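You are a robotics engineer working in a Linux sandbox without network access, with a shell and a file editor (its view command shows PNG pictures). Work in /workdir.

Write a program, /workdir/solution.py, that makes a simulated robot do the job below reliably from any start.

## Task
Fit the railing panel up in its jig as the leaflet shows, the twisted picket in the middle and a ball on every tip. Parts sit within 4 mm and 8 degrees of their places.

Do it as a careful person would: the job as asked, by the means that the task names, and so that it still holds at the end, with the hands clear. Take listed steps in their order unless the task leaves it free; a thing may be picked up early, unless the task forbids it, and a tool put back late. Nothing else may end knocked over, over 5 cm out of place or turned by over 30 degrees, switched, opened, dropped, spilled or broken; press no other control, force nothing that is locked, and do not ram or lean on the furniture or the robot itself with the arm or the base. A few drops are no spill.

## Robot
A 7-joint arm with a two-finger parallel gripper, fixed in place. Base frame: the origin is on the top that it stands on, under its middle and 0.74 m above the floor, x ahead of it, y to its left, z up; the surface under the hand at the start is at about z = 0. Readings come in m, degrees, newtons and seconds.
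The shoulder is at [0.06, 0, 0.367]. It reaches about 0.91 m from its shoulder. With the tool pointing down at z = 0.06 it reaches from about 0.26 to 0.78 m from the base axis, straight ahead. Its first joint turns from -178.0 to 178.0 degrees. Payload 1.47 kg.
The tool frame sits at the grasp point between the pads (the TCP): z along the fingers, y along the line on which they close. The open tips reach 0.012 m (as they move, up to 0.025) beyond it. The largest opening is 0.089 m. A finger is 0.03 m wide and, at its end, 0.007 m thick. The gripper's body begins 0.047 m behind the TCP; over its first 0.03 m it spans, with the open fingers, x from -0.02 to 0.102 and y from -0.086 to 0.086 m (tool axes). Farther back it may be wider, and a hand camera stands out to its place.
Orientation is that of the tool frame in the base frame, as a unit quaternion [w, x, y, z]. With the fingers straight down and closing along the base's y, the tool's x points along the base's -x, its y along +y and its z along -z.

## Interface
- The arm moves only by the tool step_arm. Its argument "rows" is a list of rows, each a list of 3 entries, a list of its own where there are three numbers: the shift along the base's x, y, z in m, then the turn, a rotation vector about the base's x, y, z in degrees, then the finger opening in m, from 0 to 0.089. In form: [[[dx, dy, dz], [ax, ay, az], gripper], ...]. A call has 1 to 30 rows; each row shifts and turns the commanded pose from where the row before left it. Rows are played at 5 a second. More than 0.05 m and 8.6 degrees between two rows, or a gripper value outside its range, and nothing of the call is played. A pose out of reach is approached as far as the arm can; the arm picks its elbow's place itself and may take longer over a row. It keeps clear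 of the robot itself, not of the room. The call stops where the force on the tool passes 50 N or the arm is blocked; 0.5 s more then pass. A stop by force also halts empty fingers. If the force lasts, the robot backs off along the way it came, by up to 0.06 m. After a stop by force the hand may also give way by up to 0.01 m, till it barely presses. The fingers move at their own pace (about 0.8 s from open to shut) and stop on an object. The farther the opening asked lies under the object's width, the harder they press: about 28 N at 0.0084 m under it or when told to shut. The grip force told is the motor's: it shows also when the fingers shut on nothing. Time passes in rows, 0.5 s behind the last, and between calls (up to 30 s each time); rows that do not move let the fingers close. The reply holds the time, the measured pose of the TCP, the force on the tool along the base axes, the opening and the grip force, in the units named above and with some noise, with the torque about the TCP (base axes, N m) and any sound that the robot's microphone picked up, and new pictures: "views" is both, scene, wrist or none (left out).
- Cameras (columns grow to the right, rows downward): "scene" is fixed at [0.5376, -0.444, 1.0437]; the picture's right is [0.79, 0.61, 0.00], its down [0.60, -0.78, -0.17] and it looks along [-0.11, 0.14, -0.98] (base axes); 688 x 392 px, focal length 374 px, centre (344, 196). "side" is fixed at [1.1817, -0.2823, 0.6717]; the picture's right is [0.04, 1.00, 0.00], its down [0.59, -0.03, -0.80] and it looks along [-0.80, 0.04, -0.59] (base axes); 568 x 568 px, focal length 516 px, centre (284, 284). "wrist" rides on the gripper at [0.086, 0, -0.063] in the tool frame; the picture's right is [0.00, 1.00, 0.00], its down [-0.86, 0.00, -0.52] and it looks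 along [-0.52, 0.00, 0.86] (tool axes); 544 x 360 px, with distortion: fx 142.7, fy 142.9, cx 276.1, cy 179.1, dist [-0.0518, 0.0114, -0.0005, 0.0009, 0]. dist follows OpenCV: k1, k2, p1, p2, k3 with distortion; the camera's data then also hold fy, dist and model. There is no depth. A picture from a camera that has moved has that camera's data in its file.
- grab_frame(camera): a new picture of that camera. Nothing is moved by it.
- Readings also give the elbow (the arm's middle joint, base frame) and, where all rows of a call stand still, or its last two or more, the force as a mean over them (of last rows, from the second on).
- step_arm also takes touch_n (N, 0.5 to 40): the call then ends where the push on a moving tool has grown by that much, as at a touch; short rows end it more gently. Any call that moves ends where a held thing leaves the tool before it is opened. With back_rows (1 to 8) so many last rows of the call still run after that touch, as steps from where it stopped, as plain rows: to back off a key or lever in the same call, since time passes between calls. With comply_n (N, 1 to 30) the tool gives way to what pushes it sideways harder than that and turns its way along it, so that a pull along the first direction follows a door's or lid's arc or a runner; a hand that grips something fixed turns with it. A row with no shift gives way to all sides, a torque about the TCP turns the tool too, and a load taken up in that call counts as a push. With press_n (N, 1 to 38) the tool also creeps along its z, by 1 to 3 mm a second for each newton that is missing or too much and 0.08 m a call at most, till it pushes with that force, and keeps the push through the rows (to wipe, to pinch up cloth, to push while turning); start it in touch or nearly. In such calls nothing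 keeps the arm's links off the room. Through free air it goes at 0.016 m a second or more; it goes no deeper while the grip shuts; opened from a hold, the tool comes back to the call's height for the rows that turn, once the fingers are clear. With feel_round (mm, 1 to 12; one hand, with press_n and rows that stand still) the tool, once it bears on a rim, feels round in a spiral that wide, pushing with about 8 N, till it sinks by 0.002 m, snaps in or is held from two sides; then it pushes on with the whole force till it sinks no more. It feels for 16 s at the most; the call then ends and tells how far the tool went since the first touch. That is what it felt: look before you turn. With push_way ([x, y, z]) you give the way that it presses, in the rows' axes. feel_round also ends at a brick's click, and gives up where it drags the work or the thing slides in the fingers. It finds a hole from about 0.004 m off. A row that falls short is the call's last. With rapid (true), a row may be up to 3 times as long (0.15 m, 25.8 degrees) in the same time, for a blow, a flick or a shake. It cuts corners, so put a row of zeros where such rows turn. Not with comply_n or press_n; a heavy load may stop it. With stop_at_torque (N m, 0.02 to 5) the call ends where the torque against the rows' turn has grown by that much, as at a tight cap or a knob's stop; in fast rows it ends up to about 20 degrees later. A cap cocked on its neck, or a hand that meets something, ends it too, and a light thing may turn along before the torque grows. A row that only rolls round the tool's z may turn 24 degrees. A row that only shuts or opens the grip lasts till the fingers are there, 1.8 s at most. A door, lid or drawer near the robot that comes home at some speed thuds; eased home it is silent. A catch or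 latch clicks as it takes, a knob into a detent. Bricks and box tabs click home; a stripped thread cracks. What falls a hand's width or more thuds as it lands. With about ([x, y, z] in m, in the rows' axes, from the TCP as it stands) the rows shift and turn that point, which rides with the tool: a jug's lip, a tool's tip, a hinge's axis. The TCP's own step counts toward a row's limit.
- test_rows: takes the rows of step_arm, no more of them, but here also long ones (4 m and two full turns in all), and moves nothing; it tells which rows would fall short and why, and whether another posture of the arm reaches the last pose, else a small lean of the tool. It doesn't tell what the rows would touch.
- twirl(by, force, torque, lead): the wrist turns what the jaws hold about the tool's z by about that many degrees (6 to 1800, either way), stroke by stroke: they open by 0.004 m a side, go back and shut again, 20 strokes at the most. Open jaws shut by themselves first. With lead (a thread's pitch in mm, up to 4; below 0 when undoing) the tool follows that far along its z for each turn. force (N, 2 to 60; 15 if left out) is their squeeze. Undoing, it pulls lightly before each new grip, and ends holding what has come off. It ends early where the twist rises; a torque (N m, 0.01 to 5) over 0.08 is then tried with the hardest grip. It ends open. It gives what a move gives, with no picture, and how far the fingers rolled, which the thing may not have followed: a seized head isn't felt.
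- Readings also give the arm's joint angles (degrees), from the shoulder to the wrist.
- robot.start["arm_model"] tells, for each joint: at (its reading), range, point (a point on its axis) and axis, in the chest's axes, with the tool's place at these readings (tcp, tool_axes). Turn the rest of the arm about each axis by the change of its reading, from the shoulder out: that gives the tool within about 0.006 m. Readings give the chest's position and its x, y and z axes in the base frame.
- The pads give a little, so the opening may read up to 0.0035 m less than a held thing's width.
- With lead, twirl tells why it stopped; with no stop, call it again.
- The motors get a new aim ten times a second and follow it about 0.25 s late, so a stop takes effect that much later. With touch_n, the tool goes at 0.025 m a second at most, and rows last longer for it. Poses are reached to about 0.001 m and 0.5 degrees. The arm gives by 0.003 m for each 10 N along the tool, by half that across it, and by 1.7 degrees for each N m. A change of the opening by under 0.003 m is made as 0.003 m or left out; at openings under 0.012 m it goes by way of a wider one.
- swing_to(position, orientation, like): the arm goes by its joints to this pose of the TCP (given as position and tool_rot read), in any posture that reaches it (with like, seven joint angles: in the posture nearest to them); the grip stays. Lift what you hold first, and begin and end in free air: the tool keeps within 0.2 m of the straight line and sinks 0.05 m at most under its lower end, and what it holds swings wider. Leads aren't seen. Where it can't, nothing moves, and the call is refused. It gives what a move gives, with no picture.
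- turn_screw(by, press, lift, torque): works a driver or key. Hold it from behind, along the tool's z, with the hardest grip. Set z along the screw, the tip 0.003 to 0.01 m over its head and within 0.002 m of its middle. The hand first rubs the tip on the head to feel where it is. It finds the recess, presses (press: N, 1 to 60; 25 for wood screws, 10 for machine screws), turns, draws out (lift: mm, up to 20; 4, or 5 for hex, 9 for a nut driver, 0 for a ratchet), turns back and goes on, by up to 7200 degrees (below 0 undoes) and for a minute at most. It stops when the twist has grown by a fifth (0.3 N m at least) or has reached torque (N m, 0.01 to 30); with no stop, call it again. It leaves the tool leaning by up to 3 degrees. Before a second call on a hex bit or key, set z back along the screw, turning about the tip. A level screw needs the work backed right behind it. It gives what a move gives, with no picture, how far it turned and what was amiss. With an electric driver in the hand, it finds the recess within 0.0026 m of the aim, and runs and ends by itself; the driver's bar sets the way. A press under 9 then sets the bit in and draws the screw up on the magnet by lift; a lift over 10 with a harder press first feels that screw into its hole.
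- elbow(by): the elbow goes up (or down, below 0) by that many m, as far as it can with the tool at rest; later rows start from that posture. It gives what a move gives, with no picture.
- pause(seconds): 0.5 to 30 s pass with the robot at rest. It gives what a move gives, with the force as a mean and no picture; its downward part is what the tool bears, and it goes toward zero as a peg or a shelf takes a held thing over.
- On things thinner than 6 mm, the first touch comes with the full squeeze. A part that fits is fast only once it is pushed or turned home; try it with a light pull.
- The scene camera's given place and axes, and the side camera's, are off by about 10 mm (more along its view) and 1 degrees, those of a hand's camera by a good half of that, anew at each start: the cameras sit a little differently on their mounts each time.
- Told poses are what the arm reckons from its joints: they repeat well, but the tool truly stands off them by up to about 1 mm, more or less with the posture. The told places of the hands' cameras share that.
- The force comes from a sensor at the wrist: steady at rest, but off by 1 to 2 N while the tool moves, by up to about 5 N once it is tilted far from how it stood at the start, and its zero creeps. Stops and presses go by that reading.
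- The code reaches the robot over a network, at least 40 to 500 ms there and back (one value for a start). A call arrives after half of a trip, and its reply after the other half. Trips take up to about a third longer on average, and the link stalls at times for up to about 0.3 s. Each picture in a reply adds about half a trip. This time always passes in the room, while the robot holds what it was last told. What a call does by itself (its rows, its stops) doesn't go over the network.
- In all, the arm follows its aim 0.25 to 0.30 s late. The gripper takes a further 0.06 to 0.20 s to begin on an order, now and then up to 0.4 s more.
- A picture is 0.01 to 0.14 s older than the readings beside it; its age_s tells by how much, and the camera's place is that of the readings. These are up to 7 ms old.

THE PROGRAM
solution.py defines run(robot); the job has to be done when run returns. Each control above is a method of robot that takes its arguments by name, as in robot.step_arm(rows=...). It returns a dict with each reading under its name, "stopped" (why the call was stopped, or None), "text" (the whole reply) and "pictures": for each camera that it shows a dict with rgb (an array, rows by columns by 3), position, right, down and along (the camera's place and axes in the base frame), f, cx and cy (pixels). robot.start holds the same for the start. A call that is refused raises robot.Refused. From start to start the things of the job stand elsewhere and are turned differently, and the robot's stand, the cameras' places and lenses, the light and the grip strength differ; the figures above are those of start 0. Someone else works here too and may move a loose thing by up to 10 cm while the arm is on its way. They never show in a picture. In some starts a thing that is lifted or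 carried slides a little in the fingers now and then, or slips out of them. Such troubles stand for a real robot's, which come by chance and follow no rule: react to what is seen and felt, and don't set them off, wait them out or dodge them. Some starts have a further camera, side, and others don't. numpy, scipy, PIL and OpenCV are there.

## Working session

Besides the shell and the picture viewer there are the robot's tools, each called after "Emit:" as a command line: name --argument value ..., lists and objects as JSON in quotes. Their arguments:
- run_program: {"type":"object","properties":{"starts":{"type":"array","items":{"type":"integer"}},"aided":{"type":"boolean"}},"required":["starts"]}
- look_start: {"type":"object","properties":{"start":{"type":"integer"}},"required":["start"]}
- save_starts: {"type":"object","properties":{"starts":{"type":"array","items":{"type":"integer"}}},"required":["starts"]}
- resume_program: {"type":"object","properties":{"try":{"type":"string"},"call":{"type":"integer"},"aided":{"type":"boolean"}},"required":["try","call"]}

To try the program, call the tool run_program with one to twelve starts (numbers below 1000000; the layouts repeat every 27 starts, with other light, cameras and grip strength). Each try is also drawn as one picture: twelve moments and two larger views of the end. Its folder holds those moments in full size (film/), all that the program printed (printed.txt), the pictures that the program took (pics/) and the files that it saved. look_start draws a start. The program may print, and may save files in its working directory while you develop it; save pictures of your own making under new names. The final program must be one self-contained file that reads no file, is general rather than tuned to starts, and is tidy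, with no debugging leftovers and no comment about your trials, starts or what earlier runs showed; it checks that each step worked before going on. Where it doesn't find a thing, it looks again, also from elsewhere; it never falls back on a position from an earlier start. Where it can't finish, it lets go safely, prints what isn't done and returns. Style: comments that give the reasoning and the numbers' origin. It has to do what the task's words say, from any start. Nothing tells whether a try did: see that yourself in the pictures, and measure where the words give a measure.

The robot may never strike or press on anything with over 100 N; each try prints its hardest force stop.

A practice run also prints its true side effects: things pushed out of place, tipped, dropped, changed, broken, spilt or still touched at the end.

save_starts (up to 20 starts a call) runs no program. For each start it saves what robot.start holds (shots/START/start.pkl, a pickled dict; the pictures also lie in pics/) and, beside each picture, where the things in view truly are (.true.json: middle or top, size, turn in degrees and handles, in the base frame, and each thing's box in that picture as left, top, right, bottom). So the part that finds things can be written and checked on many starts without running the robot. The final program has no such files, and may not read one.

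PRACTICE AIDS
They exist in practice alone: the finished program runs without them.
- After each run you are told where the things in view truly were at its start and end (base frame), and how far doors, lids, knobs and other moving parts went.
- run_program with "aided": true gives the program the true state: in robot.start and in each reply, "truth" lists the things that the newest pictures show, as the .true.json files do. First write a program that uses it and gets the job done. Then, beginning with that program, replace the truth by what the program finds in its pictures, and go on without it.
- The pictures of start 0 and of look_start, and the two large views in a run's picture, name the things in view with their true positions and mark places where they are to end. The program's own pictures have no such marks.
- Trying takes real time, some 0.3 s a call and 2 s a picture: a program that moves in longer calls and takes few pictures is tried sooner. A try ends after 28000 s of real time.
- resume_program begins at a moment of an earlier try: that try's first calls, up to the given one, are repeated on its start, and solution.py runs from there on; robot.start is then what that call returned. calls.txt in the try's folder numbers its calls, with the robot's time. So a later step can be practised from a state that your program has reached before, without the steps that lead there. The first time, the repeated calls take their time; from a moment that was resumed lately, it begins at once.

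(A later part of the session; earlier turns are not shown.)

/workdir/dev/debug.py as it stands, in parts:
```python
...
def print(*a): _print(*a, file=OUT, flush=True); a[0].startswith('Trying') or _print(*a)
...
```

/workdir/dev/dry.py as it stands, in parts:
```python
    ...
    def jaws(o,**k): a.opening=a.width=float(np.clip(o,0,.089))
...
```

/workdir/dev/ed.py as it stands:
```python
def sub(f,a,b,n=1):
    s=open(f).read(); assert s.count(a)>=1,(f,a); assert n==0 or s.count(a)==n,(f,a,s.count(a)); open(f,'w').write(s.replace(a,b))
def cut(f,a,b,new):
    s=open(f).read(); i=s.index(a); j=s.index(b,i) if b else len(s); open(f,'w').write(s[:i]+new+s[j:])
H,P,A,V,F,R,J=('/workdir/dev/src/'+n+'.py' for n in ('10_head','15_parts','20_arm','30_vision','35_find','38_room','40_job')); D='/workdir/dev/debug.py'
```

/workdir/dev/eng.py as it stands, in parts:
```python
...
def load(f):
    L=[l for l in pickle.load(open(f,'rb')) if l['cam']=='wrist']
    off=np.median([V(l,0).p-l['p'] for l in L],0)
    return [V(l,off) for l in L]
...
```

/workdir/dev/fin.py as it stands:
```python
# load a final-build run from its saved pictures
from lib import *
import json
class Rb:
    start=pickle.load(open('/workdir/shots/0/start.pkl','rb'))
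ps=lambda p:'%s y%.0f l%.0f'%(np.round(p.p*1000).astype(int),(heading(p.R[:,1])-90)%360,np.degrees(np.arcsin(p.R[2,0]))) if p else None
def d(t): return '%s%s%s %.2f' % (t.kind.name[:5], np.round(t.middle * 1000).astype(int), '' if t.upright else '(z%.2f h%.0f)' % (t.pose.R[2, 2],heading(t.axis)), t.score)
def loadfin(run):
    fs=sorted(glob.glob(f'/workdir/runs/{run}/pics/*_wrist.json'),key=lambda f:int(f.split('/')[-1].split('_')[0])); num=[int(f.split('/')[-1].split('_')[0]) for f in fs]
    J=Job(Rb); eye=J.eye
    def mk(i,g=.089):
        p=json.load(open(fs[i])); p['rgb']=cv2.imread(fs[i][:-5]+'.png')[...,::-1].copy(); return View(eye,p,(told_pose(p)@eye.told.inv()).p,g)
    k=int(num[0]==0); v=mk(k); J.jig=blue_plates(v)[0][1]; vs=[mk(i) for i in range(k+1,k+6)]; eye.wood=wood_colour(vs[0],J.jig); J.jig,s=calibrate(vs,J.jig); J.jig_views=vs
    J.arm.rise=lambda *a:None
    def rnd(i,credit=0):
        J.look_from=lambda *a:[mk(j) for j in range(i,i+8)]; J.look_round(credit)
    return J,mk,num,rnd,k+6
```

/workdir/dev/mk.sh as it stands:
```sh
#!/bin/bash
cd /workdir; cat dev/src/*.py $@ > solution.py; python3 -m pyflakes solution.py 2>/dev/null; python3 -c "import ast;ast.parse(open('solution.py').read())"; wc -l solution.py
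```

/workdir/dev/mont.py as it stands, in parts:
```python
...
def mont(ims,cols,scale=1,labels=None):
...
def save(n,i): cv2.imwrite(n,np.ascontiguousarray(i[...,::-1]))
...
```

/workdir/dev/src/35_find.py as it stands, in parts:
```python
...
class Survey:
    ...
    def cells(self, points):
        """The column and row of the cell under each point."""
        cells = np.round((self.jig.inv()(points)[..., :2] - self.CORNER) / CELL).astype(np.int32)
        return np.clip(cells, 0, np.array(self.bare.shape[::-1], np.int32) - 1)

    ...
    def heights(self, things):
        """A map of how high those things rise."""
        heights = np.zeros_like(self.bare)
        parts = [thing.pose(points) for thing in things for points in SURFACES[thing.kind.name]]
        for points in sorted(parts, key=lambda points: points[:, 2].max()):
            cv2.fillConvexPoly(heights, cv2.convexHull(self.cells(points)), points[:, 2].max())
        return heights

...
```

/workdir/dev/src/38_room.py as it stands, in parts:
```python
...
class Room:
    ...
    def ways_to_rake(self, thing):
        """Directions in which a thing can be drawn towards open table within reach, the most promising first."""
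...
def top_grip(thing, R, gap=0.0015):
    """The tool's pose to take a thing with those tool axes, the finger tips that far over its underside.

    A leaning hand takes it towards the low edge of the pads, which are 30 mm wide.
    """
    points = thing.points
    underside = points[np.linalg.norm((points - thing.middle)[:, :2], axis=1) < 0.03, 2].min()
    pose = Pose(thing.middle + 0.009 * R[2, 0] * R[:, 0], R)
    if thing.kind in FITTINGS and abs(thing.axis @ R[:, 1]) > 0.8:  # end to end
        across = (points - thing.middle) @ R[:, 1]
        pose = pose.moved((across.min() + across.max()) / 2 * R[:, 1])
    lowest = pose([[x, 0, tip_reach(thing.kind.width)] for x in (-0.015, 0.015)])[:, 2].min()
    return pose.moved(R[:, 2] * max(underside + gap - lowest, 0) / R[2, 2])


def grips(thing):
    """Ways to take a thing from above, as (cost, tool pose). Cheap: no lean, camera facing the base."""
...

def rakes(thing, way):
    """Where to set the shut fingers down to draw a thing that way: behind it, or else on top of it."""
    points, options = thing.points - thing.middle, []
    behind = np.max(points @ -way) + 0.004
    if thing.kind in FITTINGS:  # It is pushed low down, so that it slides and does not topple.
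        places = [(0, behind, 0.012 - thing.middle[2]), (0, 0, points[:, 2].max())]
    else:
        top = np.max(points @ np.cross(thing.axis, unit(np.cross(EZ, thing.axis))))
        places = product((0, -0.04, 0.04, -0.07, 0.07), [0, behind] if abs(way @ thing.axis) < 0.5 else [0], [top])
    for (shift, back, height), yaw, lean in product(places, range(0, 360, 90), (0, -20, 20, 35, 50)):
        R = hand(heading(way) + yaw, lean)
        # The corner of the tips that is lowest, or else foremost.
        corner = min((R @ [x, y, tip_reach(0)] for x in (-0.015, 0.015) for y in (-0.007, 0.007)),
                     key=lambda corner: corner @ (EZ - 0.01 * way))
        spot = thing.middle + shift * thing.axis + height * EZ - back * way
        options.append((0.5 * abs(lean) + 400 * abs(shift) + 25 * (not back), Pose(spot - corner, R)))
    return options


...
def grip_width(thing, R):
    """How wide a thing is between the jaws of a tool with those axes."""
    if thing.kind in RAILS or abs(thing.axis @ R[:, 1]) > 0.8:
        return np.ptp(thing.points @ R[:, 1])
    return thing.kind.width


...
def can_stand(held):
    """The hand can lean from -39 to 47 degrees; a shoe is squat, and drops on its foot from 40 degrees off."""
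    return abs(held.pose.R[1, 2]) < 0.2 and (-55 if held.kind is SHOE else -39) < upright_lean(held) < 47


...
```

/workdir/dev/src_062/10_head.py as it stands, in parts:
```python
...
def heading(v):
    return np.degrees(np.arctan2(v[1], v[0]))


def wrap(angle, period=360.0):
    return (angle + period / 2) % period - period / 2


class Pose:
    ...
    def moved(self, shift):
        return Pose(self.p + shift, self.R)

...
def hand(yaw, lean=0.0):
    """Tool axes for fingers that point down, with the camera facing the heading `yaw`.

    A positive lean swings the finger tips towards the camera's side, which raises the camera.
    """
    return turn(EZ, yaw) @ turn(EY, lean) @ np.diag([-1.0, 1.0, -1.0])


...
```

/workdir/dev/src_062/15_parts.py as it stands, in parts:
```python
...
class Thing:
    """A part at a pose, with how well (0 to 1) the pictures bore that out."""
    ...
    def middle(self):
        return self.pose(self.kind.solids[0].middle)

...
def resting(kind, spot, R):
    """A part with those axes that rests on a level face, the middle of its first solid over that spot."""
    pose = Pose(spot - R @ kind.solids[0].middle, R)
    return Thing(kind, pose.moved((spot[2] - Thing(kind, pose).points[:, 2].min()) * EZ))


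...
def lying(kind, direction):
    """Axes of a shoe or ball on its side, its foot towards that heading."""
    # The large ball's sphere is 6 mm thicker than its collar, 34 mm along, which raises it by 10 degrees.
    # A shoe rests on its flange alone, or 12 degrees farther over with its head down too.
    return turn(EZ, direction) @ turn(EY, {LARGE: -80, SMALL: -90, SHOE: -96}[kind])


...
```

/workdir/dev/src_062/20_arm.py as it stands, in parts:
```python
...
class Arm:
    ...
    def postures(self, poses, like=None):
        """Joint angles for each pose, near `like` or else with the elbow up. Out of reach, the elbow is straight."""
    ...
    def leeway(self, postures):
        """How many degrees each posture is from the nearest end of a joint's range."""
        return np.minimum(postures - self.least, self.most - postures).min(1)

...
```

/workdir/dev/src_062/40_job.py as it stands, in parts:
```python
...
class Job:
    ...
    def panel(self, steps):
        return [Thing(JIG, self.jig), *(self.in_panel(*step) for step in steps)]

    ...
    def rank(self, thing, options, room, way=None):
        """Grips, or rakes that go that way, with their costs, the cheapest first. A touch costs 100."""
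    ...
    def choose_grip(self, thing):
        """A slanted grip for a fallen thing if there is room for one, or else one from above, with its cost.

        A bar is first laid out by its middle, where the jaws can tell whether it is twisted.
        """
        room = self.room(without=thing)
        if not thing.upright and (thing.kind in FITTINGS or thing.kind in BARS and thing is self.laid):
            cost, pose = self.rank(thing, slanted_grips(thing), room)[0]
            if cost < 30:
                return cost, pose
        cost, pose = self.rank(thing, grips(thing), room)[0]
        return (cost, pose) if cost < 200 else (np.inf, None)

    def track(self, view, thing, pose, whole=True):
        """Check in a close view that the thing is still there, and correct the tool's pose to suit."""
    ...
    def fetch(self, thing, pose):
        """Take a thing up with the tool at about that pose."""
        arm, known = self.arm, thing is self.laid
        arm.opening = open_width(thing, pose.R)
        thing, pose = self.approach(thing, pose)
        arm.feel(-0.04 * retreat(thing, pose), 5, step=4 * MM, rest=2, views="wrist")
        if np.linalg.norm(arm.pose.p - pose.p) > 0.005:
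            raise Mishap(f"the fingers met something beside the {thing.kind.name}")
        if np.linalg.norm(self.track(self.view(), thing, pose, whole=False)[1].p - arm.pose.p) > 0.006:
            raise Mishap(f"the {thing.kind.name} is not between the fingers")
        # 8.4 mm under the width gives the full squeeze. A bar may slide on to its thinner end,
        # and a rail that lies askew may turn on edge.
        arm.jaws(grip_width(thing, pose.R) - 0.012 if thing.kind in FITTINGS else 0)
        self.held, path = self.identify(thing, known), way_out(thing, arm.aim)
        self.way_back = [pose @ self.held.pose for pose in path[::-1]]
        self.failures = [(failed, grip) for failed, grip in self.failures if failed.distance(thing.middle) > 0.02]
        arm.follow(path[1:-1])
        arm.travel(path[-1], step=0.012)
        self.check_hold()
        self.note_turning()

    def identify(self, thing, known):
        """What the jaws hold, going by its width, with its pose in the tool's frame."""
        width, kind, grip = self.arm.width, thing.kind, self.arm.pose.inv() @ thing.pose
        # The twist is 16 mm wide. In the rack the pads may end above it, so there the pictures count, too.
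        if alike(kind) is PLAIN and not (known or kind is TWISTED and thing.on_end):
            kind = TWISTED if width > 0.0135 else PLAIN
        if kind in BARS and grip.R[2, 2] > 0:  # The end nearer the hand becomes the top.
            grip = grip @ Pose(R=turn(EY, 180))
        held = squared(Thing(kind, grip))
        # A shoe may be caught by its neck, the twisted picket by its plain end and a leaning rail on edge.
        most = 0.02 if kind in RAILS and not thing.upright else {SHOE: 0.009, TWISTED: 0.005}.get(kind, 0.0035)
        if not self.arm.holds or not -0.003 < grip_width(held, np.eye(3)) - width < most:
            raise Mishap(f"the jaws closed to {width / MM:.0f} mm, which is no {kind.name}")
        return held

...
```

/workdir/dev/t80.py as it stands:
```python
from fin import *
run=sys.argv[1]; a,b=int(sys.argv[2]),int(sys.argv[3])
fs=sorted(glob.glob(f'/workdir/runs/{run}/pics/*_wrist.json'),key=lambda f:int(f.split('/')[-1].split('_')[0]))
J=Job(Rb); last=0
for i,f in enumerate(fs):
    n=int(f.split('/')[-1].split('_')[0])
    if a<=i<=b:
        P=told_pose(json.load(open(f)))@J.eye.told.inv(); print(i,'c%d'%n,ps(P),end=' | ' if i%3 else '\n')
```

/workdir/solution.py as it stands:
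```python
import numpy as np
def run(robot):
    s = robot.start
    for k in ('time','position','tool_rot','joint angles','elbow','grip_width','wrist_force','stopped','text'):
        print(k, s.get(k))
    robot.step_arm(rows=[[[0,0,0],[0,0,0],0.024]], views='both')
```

```bash
cd /workdir && dev/mk.sh && awk 'length>120' solution.py | wc -l && cp solution.py dev/final_064.py && diff dev/final_062.py solution.py
```

```text
2023 solution.py
0
987,988c987,989
<         # Parts of the print look like wood, so it is known by being mostly something else.
<         wide = distance_to(ring(self.unexplained(things).astype(np.float32), 0, 0.04) > 0.8) < 0.03
---
>         # Parts of the print look like wood, so it is known by being mostly something else, and not a brown rack.
>         other = self.unexplained(things) & (self.racks(things) == 0)
>         wide = distance_to(ring(other.astype(np.float32), 0, 0.04) > 0.8) < 0.03
1150c1151
<         """For each posture of the arm: 1 or more with room to spare, 0 at a touch, -9 out of reach."""
---
>         """For each posture of the arm: 1 or more with room to spare, 0 at a touch, -9 for a landing out of reach."""
1163c1164
<             np.where(leeway > 0, leeway / 7, -9),
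---
>             np.where(landing & (leeway <= 0), -9, leeway / 7),
1186,1188c1187,1193
<             ease = self.ease(np.vstack([up, np.linspace(up[-1], down[0], 60), down]), arm.opening, held)
<             # The two ends are given; the route has to be no worse than they are.
<             routes.append((ease.min() - min(ease[0], ease[-1], 1), first, second, down[0]))
---
>             rising, crossing, sinking = (self.ease(leg, arm.opening, held)
>                                          for leg in (up, np.linspace(up[-1], down[0], 60), down))
>             # The two ends are given: a tight one excuses its own leg, but the fast swing needs half its margins.
>             need = np.clip(min(rising[0], sinking[-1]), 0.5, 1)
>             spare = min(rising.min() - min(rising[0], need), crossing.min() - need,
>                         sinking.min() - min(sinking[-1], need))
>             routes.append((spare, first, second, down[0]))
```

Emit:
run_program --starts '[250,255,256,257,258,259]'

```text
start 250: the program ran to its end; ended at 883 s after 445 calls; force stops 0; side effects: none; picture: runs/064_start250/film.png
truly, at the start (base frame, m): punched tube rail middle [0.385, -0.352, 0.01], turned -9.0 degrees; punched flat rail middle [0.512, -0.455, 0.016], turned 0.0 degrees; end post middle [0.17, -0.374, 0.098], turned 0.0 degrees; end post middle [0.17, -0.324, 0.098], turned 0.0 degrees; plain picket middle [0.17, -0.274, 0.094], turned 0.0 degrees; twisted picket middle [0.17, -0.224, 0.094], turned 0.0 degrees; plain picket middle [0.17, -0.174, 0.094], turned 0.0 degrees; cast picket shoe middle [0.578, -0.387, 0.012], turned -5.0 degrees; cast picket shoe middle [0.646, -0.235, 0.012], turned 17.0 degrees; large ball finial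 middle [0.664, -0.288, 0.026], turned 2.0 degrees; small ball finial middle [0.601, -0.336, 0.02], turned -10.0 degrees; small ball finial middle [0.761, -0.152, 0.02], turned 16.0 degrees; small ball finial middle [0.66, -0.182, 0.02], turned 37.0 degrees; large ball finial middle [0.762, -0.296, 0.026], turned -35.0 degrees
truly, at the end (base frame, m): punched tube rail middle [0.43, -0.264, 0.018], turned 0.0 degrees; punched flat rail middle [0.43, -0.264, 0.172], turned 0.0 degrees; end post middle [0.3, -0.264, 0.098], turned 2.0 degrees; end post middle [0.56, -0.264, 0.098], turned 1.0 degrees; plain picket middle [0.495, -0.264, 0.098], turned 2.0 degrees; twisted picket middle [0.43, -0.264, 0.098], turned 2.0 degrees; plain picket middle [0.365, -0.264, 0.098], turned 2.0 degrees; cast picket shoe middle [0.365, -0.264, 0.04], turned -89.0 degrees; cast picket shoe middle [0.495, -0.264, 0.04], turned 1.0 degrees; large ball finial middle [0.56, -0.264, 0.202], turned -89.0 degrees; small ball finial middle [0.43, -0.264, 0.196], turned -88.0 degrees; small ball finial middle [0.495, -0.264, 0.196], turned -88.0 degrees; small ball finial middle [0.365, -0.264, 0.196], turned -88.0 degrees; large ball finial middle [0.3, -0.264, 0.202], turned -178.0 degrees; leaflet middle [0.442, 0.011, 0.133], turned -9.0 degrees
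Trying again: the small ball is not where it was
The panel is fitted up.

start 255: the program ran to its end; ended at 1992 s after 847 calls; force stops 0; side effects: none; picture: runs/064_start255/film.png
truly, at the start (base frame, m): punched tube rail middle [0.393, -0.342, 0.01], turned 0.0 degrees; punched flat rail middle [0.432, -0.428, 0.016], turned 4.0 degrees; end post middle [0.17, -0.374, 0.098], turned 0.0 degrees; end post middle [0.17, -0.324, 0.098], turned 0.0 degrees; plain picket middle [0.17, -0.274, 0.094], turned 0.0 degrees; twisted picket middle [0.17, -0.224, 0.094], turned 0.0 degrees; plain picket middle [0.17, -0.174, 0.094], turned 0.0 degrees; cast picket shoe middle [0.67, -0.39, 0.012], turned 9.0 degrees; cast picket shoe middle [0.662, -0.33, 0.012], turned 3.0 degrees; large ball finial middle [0.602, -0.35, 0.026], turned 3.0 degrees; small ball finial middle [0.647, -0.189, 0.02], turned 26.0 degrees; small ball finial middle [0.655, -0.255, 0.02], turned 7.0 degrees; small ball finial middle [0.707, -0.177, 0.02], turned -24.0 degrees; large ball finial middle [0.752, -0.291, 0.026], turned 19.0 degrees
truly, at the end (base frame, m): punched tube rail middle [0.43, -0.264, 0.018], turned 0.0 degrees; punched flat rail middle [0.43, -0.264, 0.172], turned 0.0 degrees; end post middle [0.3, -0.265, 0.098], turned 3.0 degrees; end post middle [0.56, -0.264, 0.098], turned 3.0 degrees; plain picket middle [0.495, -0.264, 0.098], turned 2.0 degrees; twisted picket middle [0.43, -0.264, 0.098], turned 3.0 degrees; plain picket middle [0.365, -0.264, 0.098], turned 2.0 degrees; cast picket shoe middle [0.365, -0.264, 0.04], turned -87.0 degrees; cast picket shoe middle [0.495, -0.264, 0.04], turned -87.0 degrees; large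 ball finial middle [0.3, -0.265, 0.202], turned -88.0 degrees; small ball finial middle [0.365, -0.265, 0.196], turned -89.0 degrees; small ball finial middle [0.283, -0.064, 0.012], turned 120.0 degrees; small ball finial middle [0.43, -0.265, 0.196], turned -88.0 degrees; large ball finial middle [0.56, -0.265, 0.202], turned -87.0 degrees
Trying again: stopped in row 7: the held thing left the tool; the commanded pose is now the measured one
Trying again: the small ball is out of reach
Trying again: the small ball is out of reach
Trying again: the small ball is out of reach
Trying again: the small ball is out of reach
Trying again: the small ball is out of reach
Trying again: the small ball is out of reach
Trying again: the small ball is out of reach
Trying again: the small ball is out of reach
Trying again: the small ball is out of reach
Stopped: the next part is nowhere to be seen
Not fitted: small ball

start 256: the program ran to its end; ended at 1211 s after 605 calls; force stops 0; side effects: none; picture: runs/064_start256/film.png
truly, at the start (base frame, m): punched tube rail middle [0.394, -0.339, 0.01], turned -1.0 degrees; punched flat rail middle [0.433, -0.46, 0.016], turned 7.0 degrees; end post middle [0.17, -0.374, 0.098], turned 0.0 degrees; end post middle [0.17, -0.324, 0.098], turned 0.0 degrees; plain picket middle [0.17, -0.274, 0.094], turned 0.0 degrees; twisted picket middle [0.17, -0.224, 0.094], turned 0.0 degrees; plain picket middle [0.17, -0.174, 0.094], turned 0.0 degrees; cast picket shoe middle [0.61, -0.395, 0.012], turned -22.0 degrees; cast picket shoe middle [0.718, -0.402, 0.012], turned -38.0 degrees; large ball finial middle [0.671, -0.319, 0.026], turned 27.0 degrees; small ball finial middle [0.541, -0.151, 0.02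], turned -23.0 degrees; small ball finial middle [0.679, -0.115, 0.02], turned -12.0 degrees; small ball finial middle [0.755, -0.248, 0.02], turned 10.0 degrees; large ball finial middle [0.641, -0.176, 0.026], turned -22.0 degrees; leaflet middle [0.514, 0.117, 0.133], turned -6.0 degrees
truly, at the end (base frame, m): punched tube rail middle [0.429, -0.264, 0.018], turned 0.0 degrees; punched flat rail middle [0.43, -0.264, 0.172], turned 0.0 degrees; end post middle [0.3, -0.264, 0.098], turned 2.0 degrees; end post middle [0.56, -0.264, 0.098], turned 3.0 degrees; plain picket middle [0.495, -0.264, 0.098], turned 2.0 degrees; twisted picket middle [0.43, -0.264, 0.098], turned 2.0 degrees; plain picket middle [0.364, -0.264, 0.098], turned 3.0 degrees; cast picket shoe middle [0.364, -0.264, 0.04], turned -90.0 degrees; cast picket shoe middle [0.495, -0.264, 0.04], turned -90.0 degrees; large ball finial middle [0.56, -0.264, 0.202], turned -88.0 degrees; small ball finial middle [0.365, -0.264, 0.196], turned -178.0 degrees; small ball finial middle [0.43, -0.264, 0.196], turned -88.0 degrees; small ball finial middle [0.495, -0.264, 0.196], turned -88.0 degrees; large ball finial middle [0.3, -0.264, 0.202], turned -88.0 degrees
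Trying again: the shoe is not where it was
Trying again: the held thing left the tool; the commanded pose is now the measured one
Trying again: the held thing left the tool; the commanded pose is now the measured one
Trying again: the held thing left the tool; the commanded pose is now the measured one
The panel is fitted up.

start 257: the program ran to its end; ended at 1180 s after 553 calls; force stops 0; side effects: none; picture: runs/064_start257/film.png
truly, at the start (base frame, m): punched tube rail middle [0.466, -0.395, 0.01], turned -6.0 degrees; punched flat rail middle [0.342, -0.471, 0.011], turned -4.0 degrees; end post middle [0.17, -0.374, 0.098], turned 0.0 degrees; end post middle [0.17, -0.324, 0.098], turned 0.0 degrees; plain picket middle [0.17, -0.274, 0.094], turned 0.0 degrees; twisted picket middle [0.17, -0.224, 0.094], turned 0.0 degrees; plain picket middle [0.17, -0.174, 0.094], turned 0.0 degrees; cast picket shoe middle [0.667, -0.395, 0.012], turned -30.0 degrees; cast picket shoe middle [0.799, -0.272, 0.012], turned 5.0 degrees; large ball finial middle [0.651, -0.302, 0.026], turned 6.0 degrees; small ball finial middle [0.561, -0.114, 0.02], turned 13.0 degrees; small ball finial middle [0.63, -0.128, 0.02], turned 7.0 degrees; small ball finial middle [0.726, -0.206, 0.02], turned -31.0 degrees; large ball finial middle [0.735, -0.294, 0.026], turned -25.0 degrees
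truly, at the end (base frame, m): punched tube rail middle [0.43, -0.264, 0.018], turned 0.0 degrees; punched flat rail middle [0.43, -0.264, 0.172], turned -180.0 degrees; end post middle [0.3, -0.264, 0.098], turned 3.0 degrees; end post middle [0.56, -0.264, 0.098], turned 2.0 degrees; plain picket middle [0.495, -0.264, 0.098], turned 2.0 degrees; twisted picket middle [0.43, -0.264, 0.098], turned 2.0 degrees; plain picket middle [0.365, -0.264, 0.098], turned 2.0 degrees; cast picket shoe middle [0.365, -0.264, 0.04], turned -88.0 degrees; cast picket shoe middle [0.494, -0.264, 0.04], turned -178.0 degrees; large ball finial middle [0.3, -0.265, 0.202], turned 3.0 degrees; small ball finial middle [0.365, -0.265, 0.196], turned -88.0 degrees; small ball finial middle [0.43, -0.265, 0.196], turned 2.0 degrees; small ball finial middle [0.495, -0.264, 0.196], turned -88.0 degrees; large ball finial middle [0.56, -0.264, 0.202], turned -88.0 degrees
Trying again: the held thing left the tool; the commanded pose is now the measured one
Trying again: the large ball is not where it was
The panel is fitted up.

start 258: the program ran to its end; ended at 786 s after 432 calls; force stops 0; side effects: none; picture: runs/064_start258/film.png
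truly, at the start (base frame, m): punched tube rail middle [0.419, -0.362, 0.01], turned 4.0 degrees; punched flat rail middle [0.405, -0.486, 0.004], turned 3.0 degrees; end post middle [0.17, -0.374, 0.098], turned 0.0 degrees; end post middle [0.17, -0.324, 0.098], turned 0.0 degrees; plain picket middle [0.17, -0.274, 0.094], turned 0.0 degrees; twisted picket middle [0.17, -0.224, 0.094], turned 0.0 degrees; plain picket middle [0.17, -0.174, 0.094], turned 0.0 degrees; cast picket shoe middle [0.677, -0.395, 0.012], turned 17.0 degrees; cast picket shoe middle [0.755, -0.344, 0.012], turned -12.0 degrees; large ball finial middle [0.671, -0.322, 0.026], turned -6.0 degrees; small ball finial middle [0.6, -0.333, 0.02], turned 6.0 degrees; small ball finial middle [0.597, -0.14, 0.02], turned -33.0 degrees; small ball finial middle [0.667, -0.267, 0.02], turned -8.0 degrees; large ball finial middle [0.731, -0.287, 0.026], turned 2.0 degrees; leaflet middle [0.465, 0.125, 0.133], turned -14.0 degrees
truly, at the end (base frame, m): punched tube rail middle [0.43, -0.264, 0.018], turned 0.0 degrees; punched flat rail middle [0.43, -0.264, 0.172], turned 0.0 degrees; end post middle [0.3, -0.264, 0.098], turned 3.0 degrees; end post middle [0.56, -0.264, 0.098], turned 3.0 degrees; plain picket middle [0.495, -0.264, 0.098], turned 1.0 degrees; twisted picket middle [0.43, -0.264, 0.098], turned 3.0 degrees; plain picket middle [0.365, -0.264, 0.098], turned 1.0 degrees; cast picket shoe middle [0.365, -0.264, 0.04], turned -87.0 degrees; cast picket shoe middle [0.495, -0.264, 0.04], turned -89.0 degrees; large ball finial middle [0.3, -0.265, 0.202], turned -88.0 degrees; small ball finial middle [0.495, -0.265, 0.196], turned -89.0 degrees; small ball finial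 middle [0.43, -0.264, 0.196], turned -88.0 degrees; small ball finial middle [0.365, -0.265, 0.196], turned -90.0 degrees; large ball finial middle [0.56, -0.264, 0.202], turned -88.0 degrees
The panel is fitted up.

start 259: the program ran to its end; ended at 851 s after 438 calls; force stops 0; side effects: none; picture: runs/064_start259/film.png
truly, at the start (base frame, m): punched tube rail middle [0.437, -0.366, 0.01], turned 5.0 degrees; punched flat rail middle [0.51, -0.473, 0.011], turned 8.0 degrees; end post middle [0.17, -0.374, 0.098], turned 0.0 degrees; end post middle [0.17, -0.324, 0.098], turned 0.0 degrees; plain picket middle [0.17, -0.274, 0.094], turned 0.0 degrees; twisted picket middle [0.17, -0.224, 0.094], turned 0.0 degrees; plain picket middle [0.17, -0.174, 0.094], turned 0.0 degrees; cast picket shoe middle [0.657, -0.263, 0.012], turned 28.0 degrees; cast picket shoe middle [0.729, -0.462, 0.012], turned 22.0 degrees; large ball finial middle [0.666, -0.326, 0.026], turned 2.0 degrees; small ball finial middle [0.586, -0.126, 0.02], turned 30.0 degrees; small ball finial middle [0.753, -0.129, 0.02], turned 19.0 degrees; small ball finial middle [0.634, -0.128, 0.02], turned -32.0 degrees; large ball finial middle [0.725, -0.318, 0.026], turned 32.0 degrees; leaflet middle [0.489, 0.12, 0.133], turned -4.0 degrees
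truly, at the end (base frame, m): punched tube rail middle [0.43, -0.264, 0.018], turned 0.0 degrees; punched flat rail middle [0.43, -0.264, 0.172], turned -180.0 degrees; end post middle [0.3, -0.264, 0.098], turned 3.0 degrees; end post middle [0.56, -0.264, 0.098], turned 3.0 degrees; plain picket middle [0.495, -0.264, 0.098], turned 3.0 degrees; twisted picket middle [0.43, -0.264, 0.098], turned 2.0 degrees; plain picket middle [0.365, -0.264, 0.098], turned 2.0 degrees; cast picket shoe middle [0.365, -0.265, 0.04], turned -89.0 degrees; cast picket shoe middle [0.495, -0.264, 0.04], turned -89.0 degrees; large ball finial middle [0.3, -0.264, 0.202], turned -88.0 degrees; small ball finial middle [0.365, -0.265, 0.196], turned -88.0 degrees; small ball finial middle [0.495, -0.264, 0.196], turned -88.0 degrees; small ball finial middle [0.43, -0.264, 0.196], turned -88.0 degrees; large ball finial middle [0.56, -0.264, 0.202], turned -88.0 degrees
Trying again: the flat rail rests otherwise than it seemed
The panel is fitted up.
```

View /workdir/runs/064_start255/film.png

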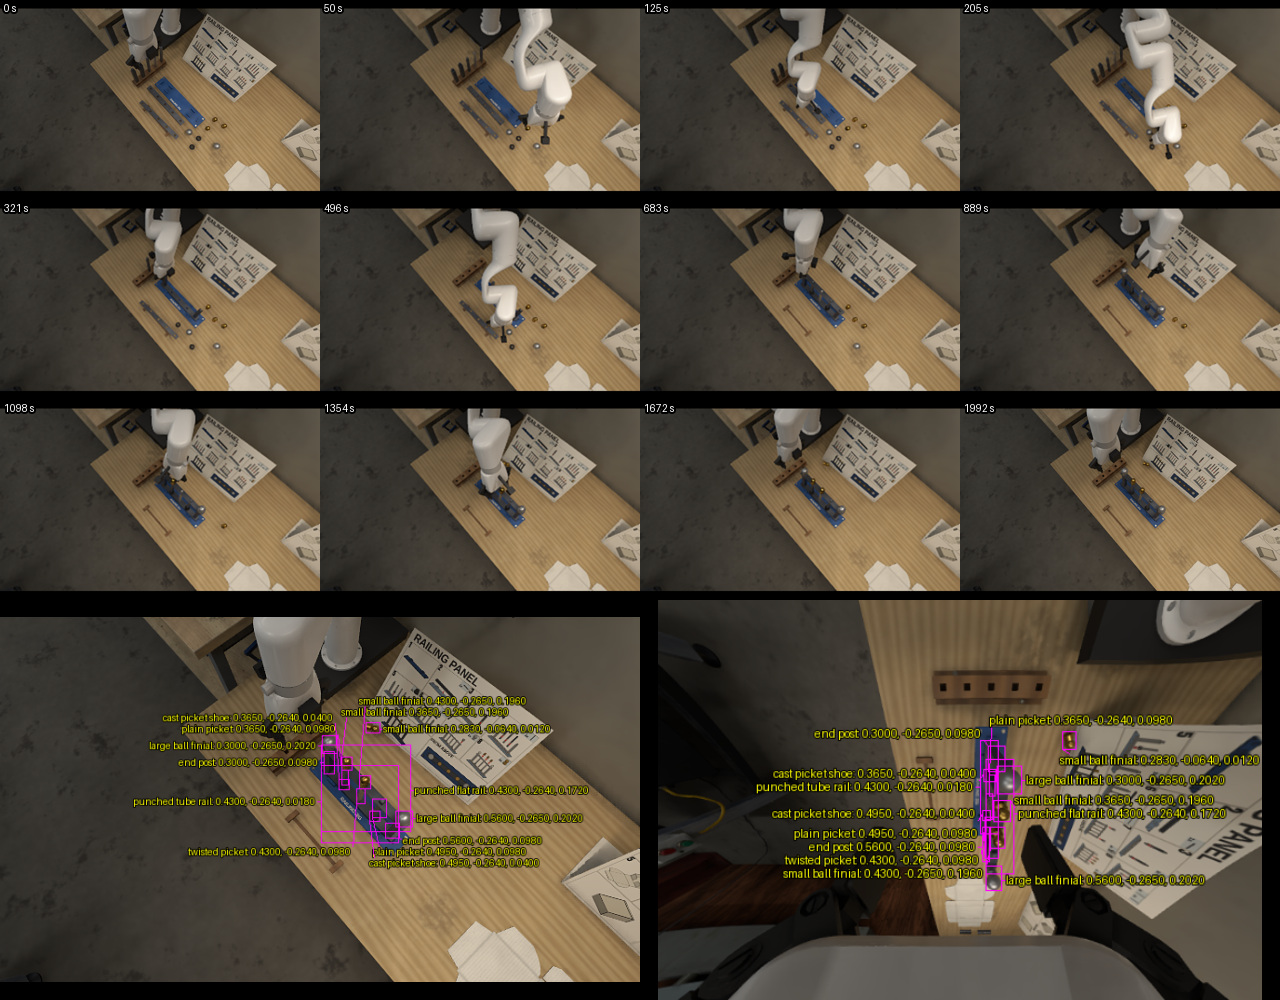

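```bash
cd /workdir/dev && export OMP_NUM_THREADS=1 && python3 t80.py 064_start255 80 135
```

```text
80 c387 [ 365 -224  281] y90 l0 | 81 c391 [ 364 -335  250] y90 l-15
82 c395 [ 470 -344  301] y180 l20 | 83 c397 [ 640 -224  301] y180 l25 | 84 c399 [ 639 -425  301] y180 l25
85 c401 [ 709 -244  301] y90 l20 | 86 c404 [ 429 -284  301] y90 l20 | 87 c406 [ 270 -334  281] y180 l-0
88 c408 [ 270 -364  281] y135 l0 | 89 c410 [ 279 -333  280] y360 l0 | 90 c416 [ 364 -264  271] y90 l0
91 c419 [ 364 -224  281] y90 l0 | 92 c423 [ 364 -334  250] y90 l-15 | 93 c426 [ 410 -274  281] y180 l20
94 c428 [ 580 -155  281] y180 l25 | 95 c430 [ 580 -355  281] y180 l25 | 96 c433 [ 649 -174  281] y90 l20
97 c437 [ 370 -213  280] y90 l20 | 98 c439 [ 211 -264  261] y180 l0 | 99 c441 [ 210 -294  260] y135 l-0
100 c443 [ 219 -263  261] y360 l0 | 101 c448 [ 364 -264  271] y90 l0 | 102 c451 [ 364 -224  280] y90 l0
103 c455 [ 365 -334  250] y90 l-15 | 104 c458 [ 430 -303  281] y180 l20 | 105 c461 [ 600 -184  281] y180 l25
106 c463 [ 600 -385  281] y180 l25 | 107 c466 [ 669 -204  281] y90 l20 | 108 c469 [ 390 -244  280] y90 l20
109 c471 [ 231 -294  261] y180 l-0 | 110 c473 [ 230 -324  261] y135 l0 | 111 c475 [ 239 -292  261] y0 l0
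112 c480 [ 364 -264  271] y90 l0 | 113 c484 [ 364 -224  280] y90 l0 | 114 c488 [ 364 -334  250] y90 l-15
115 c491 [ 470 -344  301] y180 l20 | 116 c493 [ 640 -225  301] y180 l25 | 117 c495 [ 640 -425  301] y180 l25
118 c497 [ 709 -244  301] y90 l20 | 119 c500 [ 429 -284  301] y90 l20 | 120 c502 [ 271 -334  281] y180 l0
121 c504 [ 270 -364  281] y135 l0 | 122 c506 [ 279 -332  281] y0 l0 | 123 c512 [ 647 -189  149] y163 l-0
124 c513 [ 647 -189   90] y163 l-0 | 125 c515 [ 648 -189   30] y163 l-0 | 126 c521 [ 363 -263  281] y30 l-0
127 c533 [ 364 -264  270] y90 l0 | 128 c539 [ 707 -176  150] y166 l-0 | 129 c540 [ 707 -176   89] y166 l-0
130 c545 [ 707 -177   29] y166 l-0 | 131 c551 [ 428 -263  282] y30 l0 | 132 c563 [ 429 -264  270] y90 l-0
133 c566 [ 410 -274  281] y180 l20 | 134 c568 [ 581 -154  281] y180 l25 | 135 c570 [ 580 -354  281] y180 l25
```

```bash
cd /workdir/dev && export OMP_NUM_THREADS=1 && cat > t94.py <<'E'
from fin import *
J,mk,num,rnd,k=loadfin('064_start255')
rnd(k)
J.fitted=set(STEPS[:11])
rnd(93)
print([d(t) for t in J.loose])
th=min([t for t in J.loose if t.kind is SMALL],key=lambda t:t.middle[0])
room=J.room(without=th)
for c,p in J.rank(th,grips(th),room)[:5]: 
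    q=J.arm.postures([p]); print(round(c),ps(p),q.round(0),J.arm.leeway(q))
print(room.ways_to_rake(th))
H=np.maximum(J.clutter,J.survey.heights(J.panel(J.fitted)+J.loose))
im=cv2.applyColorMap(np.clip(H/0.27*255,0,255).astype(np.uint8),cv2.COLORMAP_JET)[...,::-1]
un=np.dstack([J.survey.bare*255]*3).astype(np.uint8); 
c=J.survey.cells(th.middle); im=im.copy(); cv2.circle(im,tuple(map(int,c)),6,(255,255,255),1); cv2.circle(un,tuple(map(int,c)),6,(255,0,0),1)
pics=[mk(i).data['rgb'] for i in (97,98,99,100)]
save('/tmp/a.png',mont([cv2.resize(x,(544,427))[67:] for x in (im,un)]+pics,2,1.3,list(range(6))))
E
python3 t94.py
```

```text
['small[ 646 -188   30] 1.08', 'small[ 706 -176   29] 1.08', 'small[291 -58  12](z0.00 h30) 0.91']
286 [287 -68  38] y120 l-20 [[-22.  17.   2. 158.  31.  23.   8.]] [9.7]
302 [285 -65  29] y120 l-20 [[-21.  20.   2. 158.  34.  22.   6.]] [10.]
327 [294 -57  29] y195 l-20 [[ -9.  20.  -2. 156. -21.  23.  -5.]] [11.8]
330 [294 -58  29] y180 l-20 [[-11.  20.  -1. 155. -10.  24.  -3.]] [12.5]
336 [297 -57  38] y195 l-20 [[ -9.  18.  -1. 156. -19.  25.  -6.]] [11.8]
[array([ 0., -1.,  0.]), array([ 0.5, -0.9,  0. ]), array([-0.5, -0.9,  0. ]), array([-0.9, -0.5,  0. ])]
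```

View /tmp/a.png

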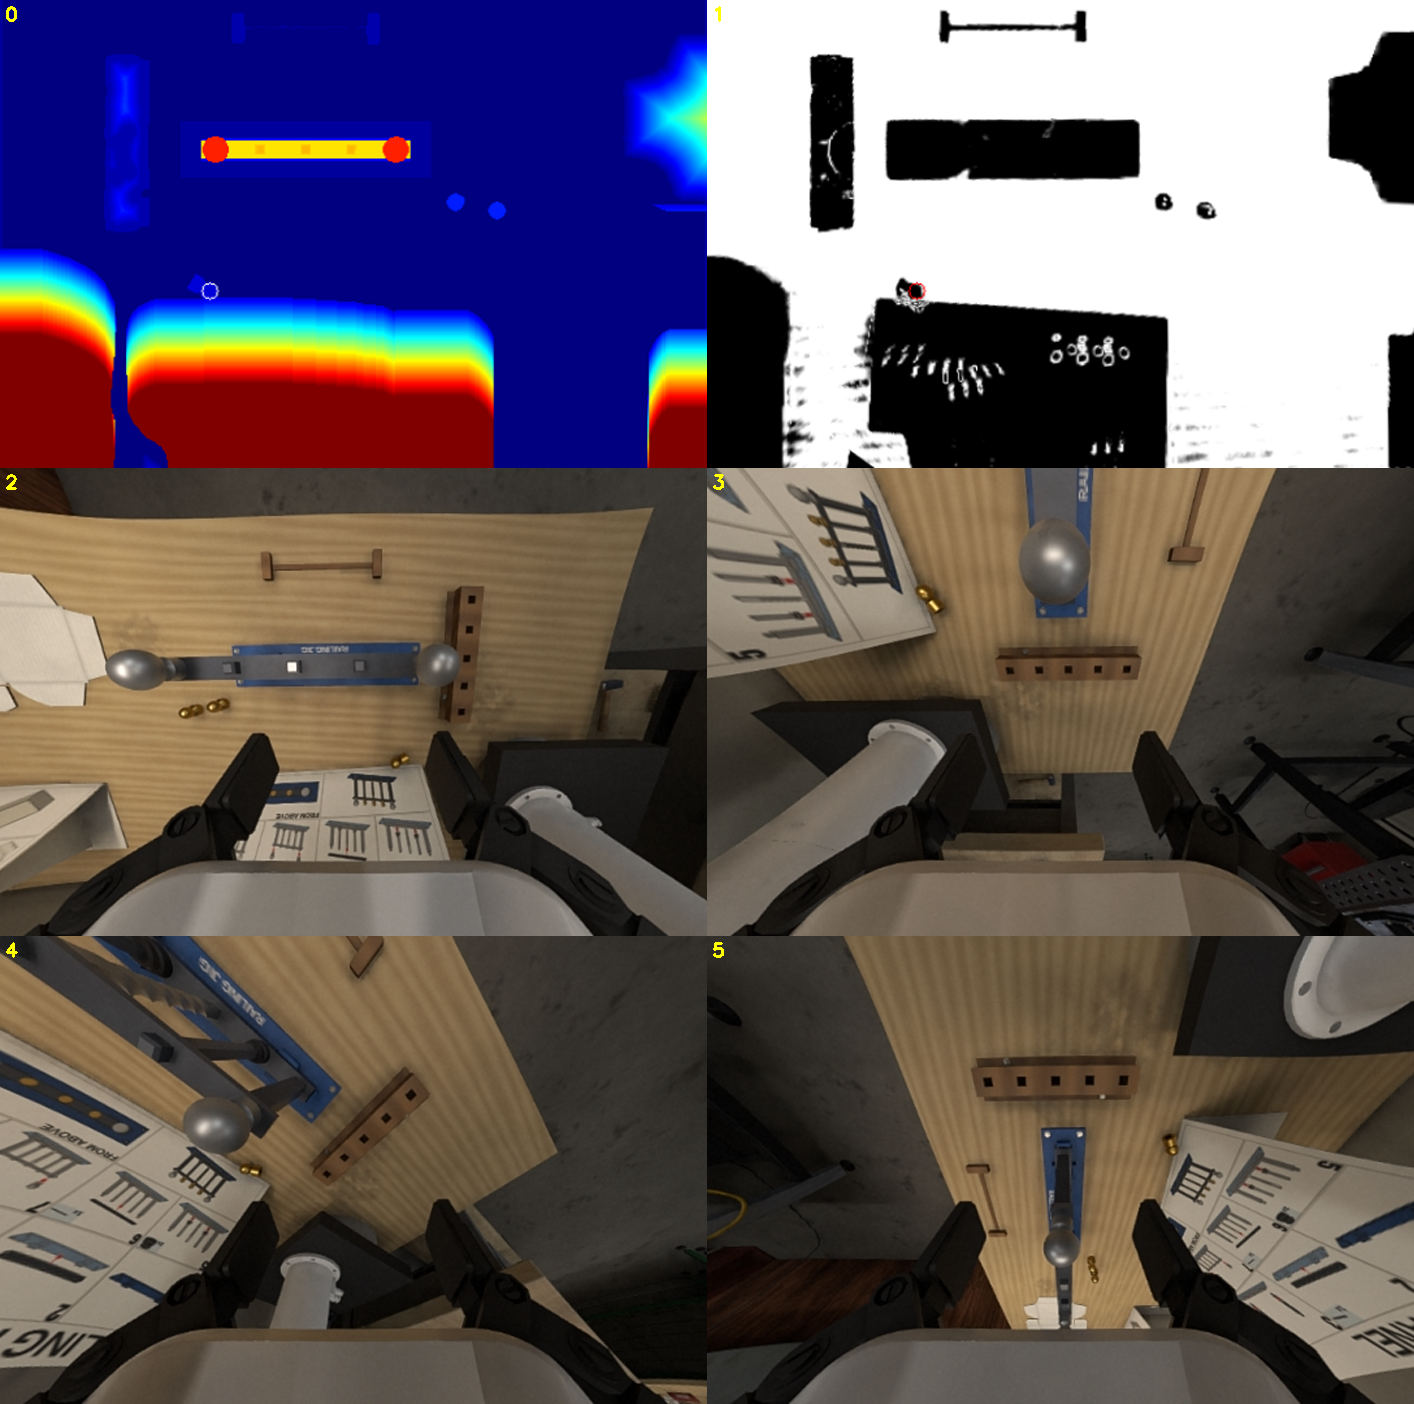

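Emit:
save_starts --starts '[250,255]'

```text
shots/250: start.pkl, pics/000_scene.true.json, pics/000_wrist.true.json, pics/000_side.true.json
shots/255: start.pkl, pics/000_scene.true.json, pics/000_wrist.true.json, pics/000_side.true.json
```

```bash
cd /workdir/dev && export OMP_NUM_THREADS=1 && cp -r src src_064 && grep -h -A8 '"name": "leaflet' ../shots/255/pics/*.true.json | head -30; python3 - <<'E'
import json,glob
for f in glob.glob('/workdir/shots/25[05]/pics/*.true.json'):
    t=json.load(open(f)); t=t['things'] if isinstance(t,dict) else t
    for x in t:
        if 'leaflet' in x['name']: print(f[-32:],x)
E
python3 - <<'E'
from ed import *
sub(R,'''    if thing.kind in FITTINGS and abs(thing.axis @ R[:, 1]) > 0.8:  # end to end
''','''    if thing.kind in FITTINGS and abs(thing.axis @ R[:, 1]) > 0.2:  # askew, or end to end
''')
sub(R,'''    if thing.kind in RAILS or abs(thing.axis @ R[:, 1]) > 0.8:
''','''    if thing.kind in RAILS or thing.kind in FITTINGS and abs(thing.axis @ R[:, 1]) > 0.2:
''')
sub(R,'''def rakes(thing, way):
''','''def edge_grips(thing):
    """Ways to take a shoe or ball that has rolled against something: from any side, 6 mm inside the pads' edge."""
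    options = []
    for offset, lean, slide in product(range(0, 360, 15), (0, -10, 10, -20, 20), (-0.009, 0.009)):
        yaw, askew = heading(thing.axis) + offset, abs(wrap(offset, 90)) * (not thing.on_end)
        options.append((30 + abs(lean) + 0.5 * askew, top_grip(thing, hand(yaw, lean)).moved(slide * hand(yaw)[:, 0])))
    return options


def rakes(thing, way):
''')
sub(J,'''        cost, pose = self.rank(thing, grips(thing), room)[0]
''','''        cost, pose = self.rank(thing, grips(thing), room)[0]
        if cost > 90 and thing.kind in FITTINGS:
            cost, pose = self.rank(thing, grips(thing) + edge_grips(thing), room)[0]
''')
sub(J,'''        arm.jaws(grip_width(thing, pose.R) - 0.012 if thing.kind in FITTINGS else 0)
''','''        arm.jaws(min(grip_width(thing, pose.R), thing.kind.width) - 0.012 if thing.kind in FITTINGS else 0)
''')
sub(J,'''        if not self.arm.holds or not -0.003 < grip_width(held, np.eye(3)) - width < most:
''','''        least = -0.02 if kind in FITTINGS and not can_stand(held) else -0.003  # A fallen one may stay askew.
        if not self.arm.holds or not least < grip_width(held, np.eye(3)) - width < most:
''')
E
cat > t95.py <<'E'
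from fin import *
J,mk,num,rnd,k=loadfin('064_start255')
rnd(k)
J.fitted=set(STEPS[:11])
rnd(93)
th=min([t for t in J.loose if t.kind is SMALL],key=lambda t:t.middle[0])
t0=time.time(); c,p=J.choose_grip(th); print(c,ps(p),time.time()-t0)
J.loose.remove(th); room=J.room(); rng=np.random.default_rng(0)
# the easel's foot, from the bare map
S=J.survey; foot=lambda x:-0.0495+(x-0.25)*0.066
for i in range(36):
    kind=(SMALL,LARGE,SHOE)[i%3]; x=rng.uniform(.26,.6); t=resting(kind,np.array([x,0,0]),lying(kind,rng.uniform(0,360)))
    P=t.points; t=Thing(kind,t.pose.moved(-(P[:,1]-foot(P[:,0])-P[:,2]*.45).max()*EY))
    o=J.rank(t,grips(t),room)[0]; n=J.rank(t,edge_grips(t),room)[0]
    print(d(t),'old %.0f'%o[0],ps(o[1]),'edge %.0f'%n[0],ps(n[1]))
E
python3 t95.py
```

```text
114.98703002929688 [282 -70  29] y90 l-20 0.4569830894470215
small[477 -64  12](z0.00 h-83) 1.00 old 32 [477 -64  25] y97 l0 edge 30 [478 -72  25] y97 l0
large[274 -59  18](z0.17 h-174) 1.00 old 263 [283 -62  37] y96 l-20 edge 157 [282 -70  28] y81 l-20
shoe[537 -40  14](z-0.10 h149) 1.00 old 282 [541 -43  37] y149 l-20 edge 252 [540 -48  27] y104 l10
small[466 -43  12](z0.00 h83) 1.00 old 252 [464 -52  38] y278 l28 edge 272 [464 -53  27] y98 l-10
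large[445 -48  18](z0.17 h157) 1.00 old 287 [448 -50  37] y142 l-20 edge 270 [455 -56  24] y97 l0
shoe[537 -40  14](z-0.10 h-179) 1.00 old 274 [538 -48  38] y271 l28 edge 262 [540 -48  25] y106 l0
small[552 -41  12](z0.00 h-168) 1.00 old 232 [562 -52  38] y282 l35 edge 250 [562 -51  29] y102 l-20
large[508 -63  18](z0.17 h-117) 1.00 old 17 [513 -63  24] y93 l0 edge 38 [507 -72  24] y78 l0
shoe[553 -38  14](z-0.10 h15) 1.00 old 275 [556 -46  38] y285 l28 edge 265 [556 -47  27] y105 l-10
small[362 -64  12](z0.00 h-28) 1.00 old 173 [365 -80  38] y302 l42 edge 55 [353 -74  27] y92 l-10
large[270 -75  18](z0.17 h-135) 1.00 old 284 [278 -71  37] y135 l-20 edge 115 [280 -81  28] y105 l-20
shoe[488 -44  14](z-0.10 h53) 1.00 old 282 [480 -55  38] y233 l42 edge 272 [488 -55  28] y98 l-20
small[469 -60  12](z0.00 h-42) 1.00 old 108 [466 -71  38] y288 l28 edge 52 [461 -70  25] y93 l0
large[599 -38  18](z0.17 h173) 1.00 old 265 [607 -43  37] y83 l-20 edge 205 [607 -48  24] y83 l0
shoe[493 -44  14](z-0.10 h54) 1.00 old 282 [485 -54  38] y234 l42 edge 272 [494 -55  28] y99 l-20
small[494 -58  12](z0.00 h-40) 1.00 old 148 [491 -69  38] y290 l28 edge 45 [491 -69  25] y110 l0
large[306 -57  18](z0.17 h80) 1.00 old 238 [305 -61  37] y80 l-20 edge 197 [306 -66  26] y95 l-10
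shoe[439 -49  14](z-0.10 h-68) 1.00 old 256 [439 -49  25] y112 l0 edge 258 [438 -60  28] y97 l-20
small[425 -46  12](z0.00 h140) 1.00 old 272 [437 -58  38] y290 l42 edge 280 [433 -57  27] y80 l-10
large[578 -58  18](z0.17 h-51) 1.00 old 17 [573 -58  24] y99 l0 edge 38 [580 -66  24] y114 l0
shoe[454 -48  14](z-0.10 h-64) 1.00 old 256 [454 -48  25] y116 l0 edge 258 [455 -59  28] y101 l-20
small[462 -63  12](z0.00 h-58) 1.00 old 27 [456 -64  34] y92 l0 edge 38 [461 -73  25] y107 l0
large[393 -52  18](z0.17 h140) 1.00 old 265 [397 -50  24] y110 l0 edge 278 [401 -60  24] y95 l0
shoe[337 -54  14](z-0.10 h44) 1.00 old 289 [337 -54  34] y224 l0 edge 177 [336 -63  25] y89 l0
small[289 -54  12](z0.00 h120) 1.00 old 246 [295 -61  38] y90 l-20 edge 215 [295 -66  29] y90 l-20
large[528 -63  18](z0.17 h-94) 1.00 old 12 [529 -62  24] y101 l0 edge 30 [527 -72  24] y86 l0
shoe[558 -41  14](z-0.10 h-159) 1.00 old 276 [561 -48  38] y291 l28 edge 153 [559 -50  25] y96 l0
small[374 -68  12](z0.00 h-126) 1.00 old 47 [380 -74  38] y84 l-20 edge 45 [380 -77  25] y84 l0
large[413 -50  18](z0.17 h107) 1.00 old 251 [414 -56  37] y272 l28 edge 235 [415 -59  26] y92 l10
shoe[338 -55  14](z-0.10 h-161) 1.00 old 276 [341 -63  38] y289 l28 edge 162 [339 -64  25] y94 l0
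small[398 -68  12](z0.00 h-109) 1.00 old 32 [401 -68  34] y86 l0 edge 30 [395 -77  25] y71 l0
large[291 -58  18](z0.17 h29) 1.00 old 286 [285 -66  37] y119 l-20 edge 115 [282 -68  28] y89 l-20
shoe[362 -52  14](z-0.10 h62) 1.00 old 269 [358 -59  38] y242 l28 edge 220 [360 -61  25] y92 l0
small[328 -52  12](z0.00 h159) 1.00 old 287 [336 -55  25] y69 l0 edge 258 [336 -65  29] y84 l-20
large[384 -65  18](z0.17 h-142) 1.00 old 248 [387 -70  37] y248 l22 edge 45 [394 -72  24] y98 l0
shoe[474 -44  14](z-0.10 h154) 1.00 old 299 [474 -44  34] y64 l0 edge 278 [475 -53  25] y94 l0
```

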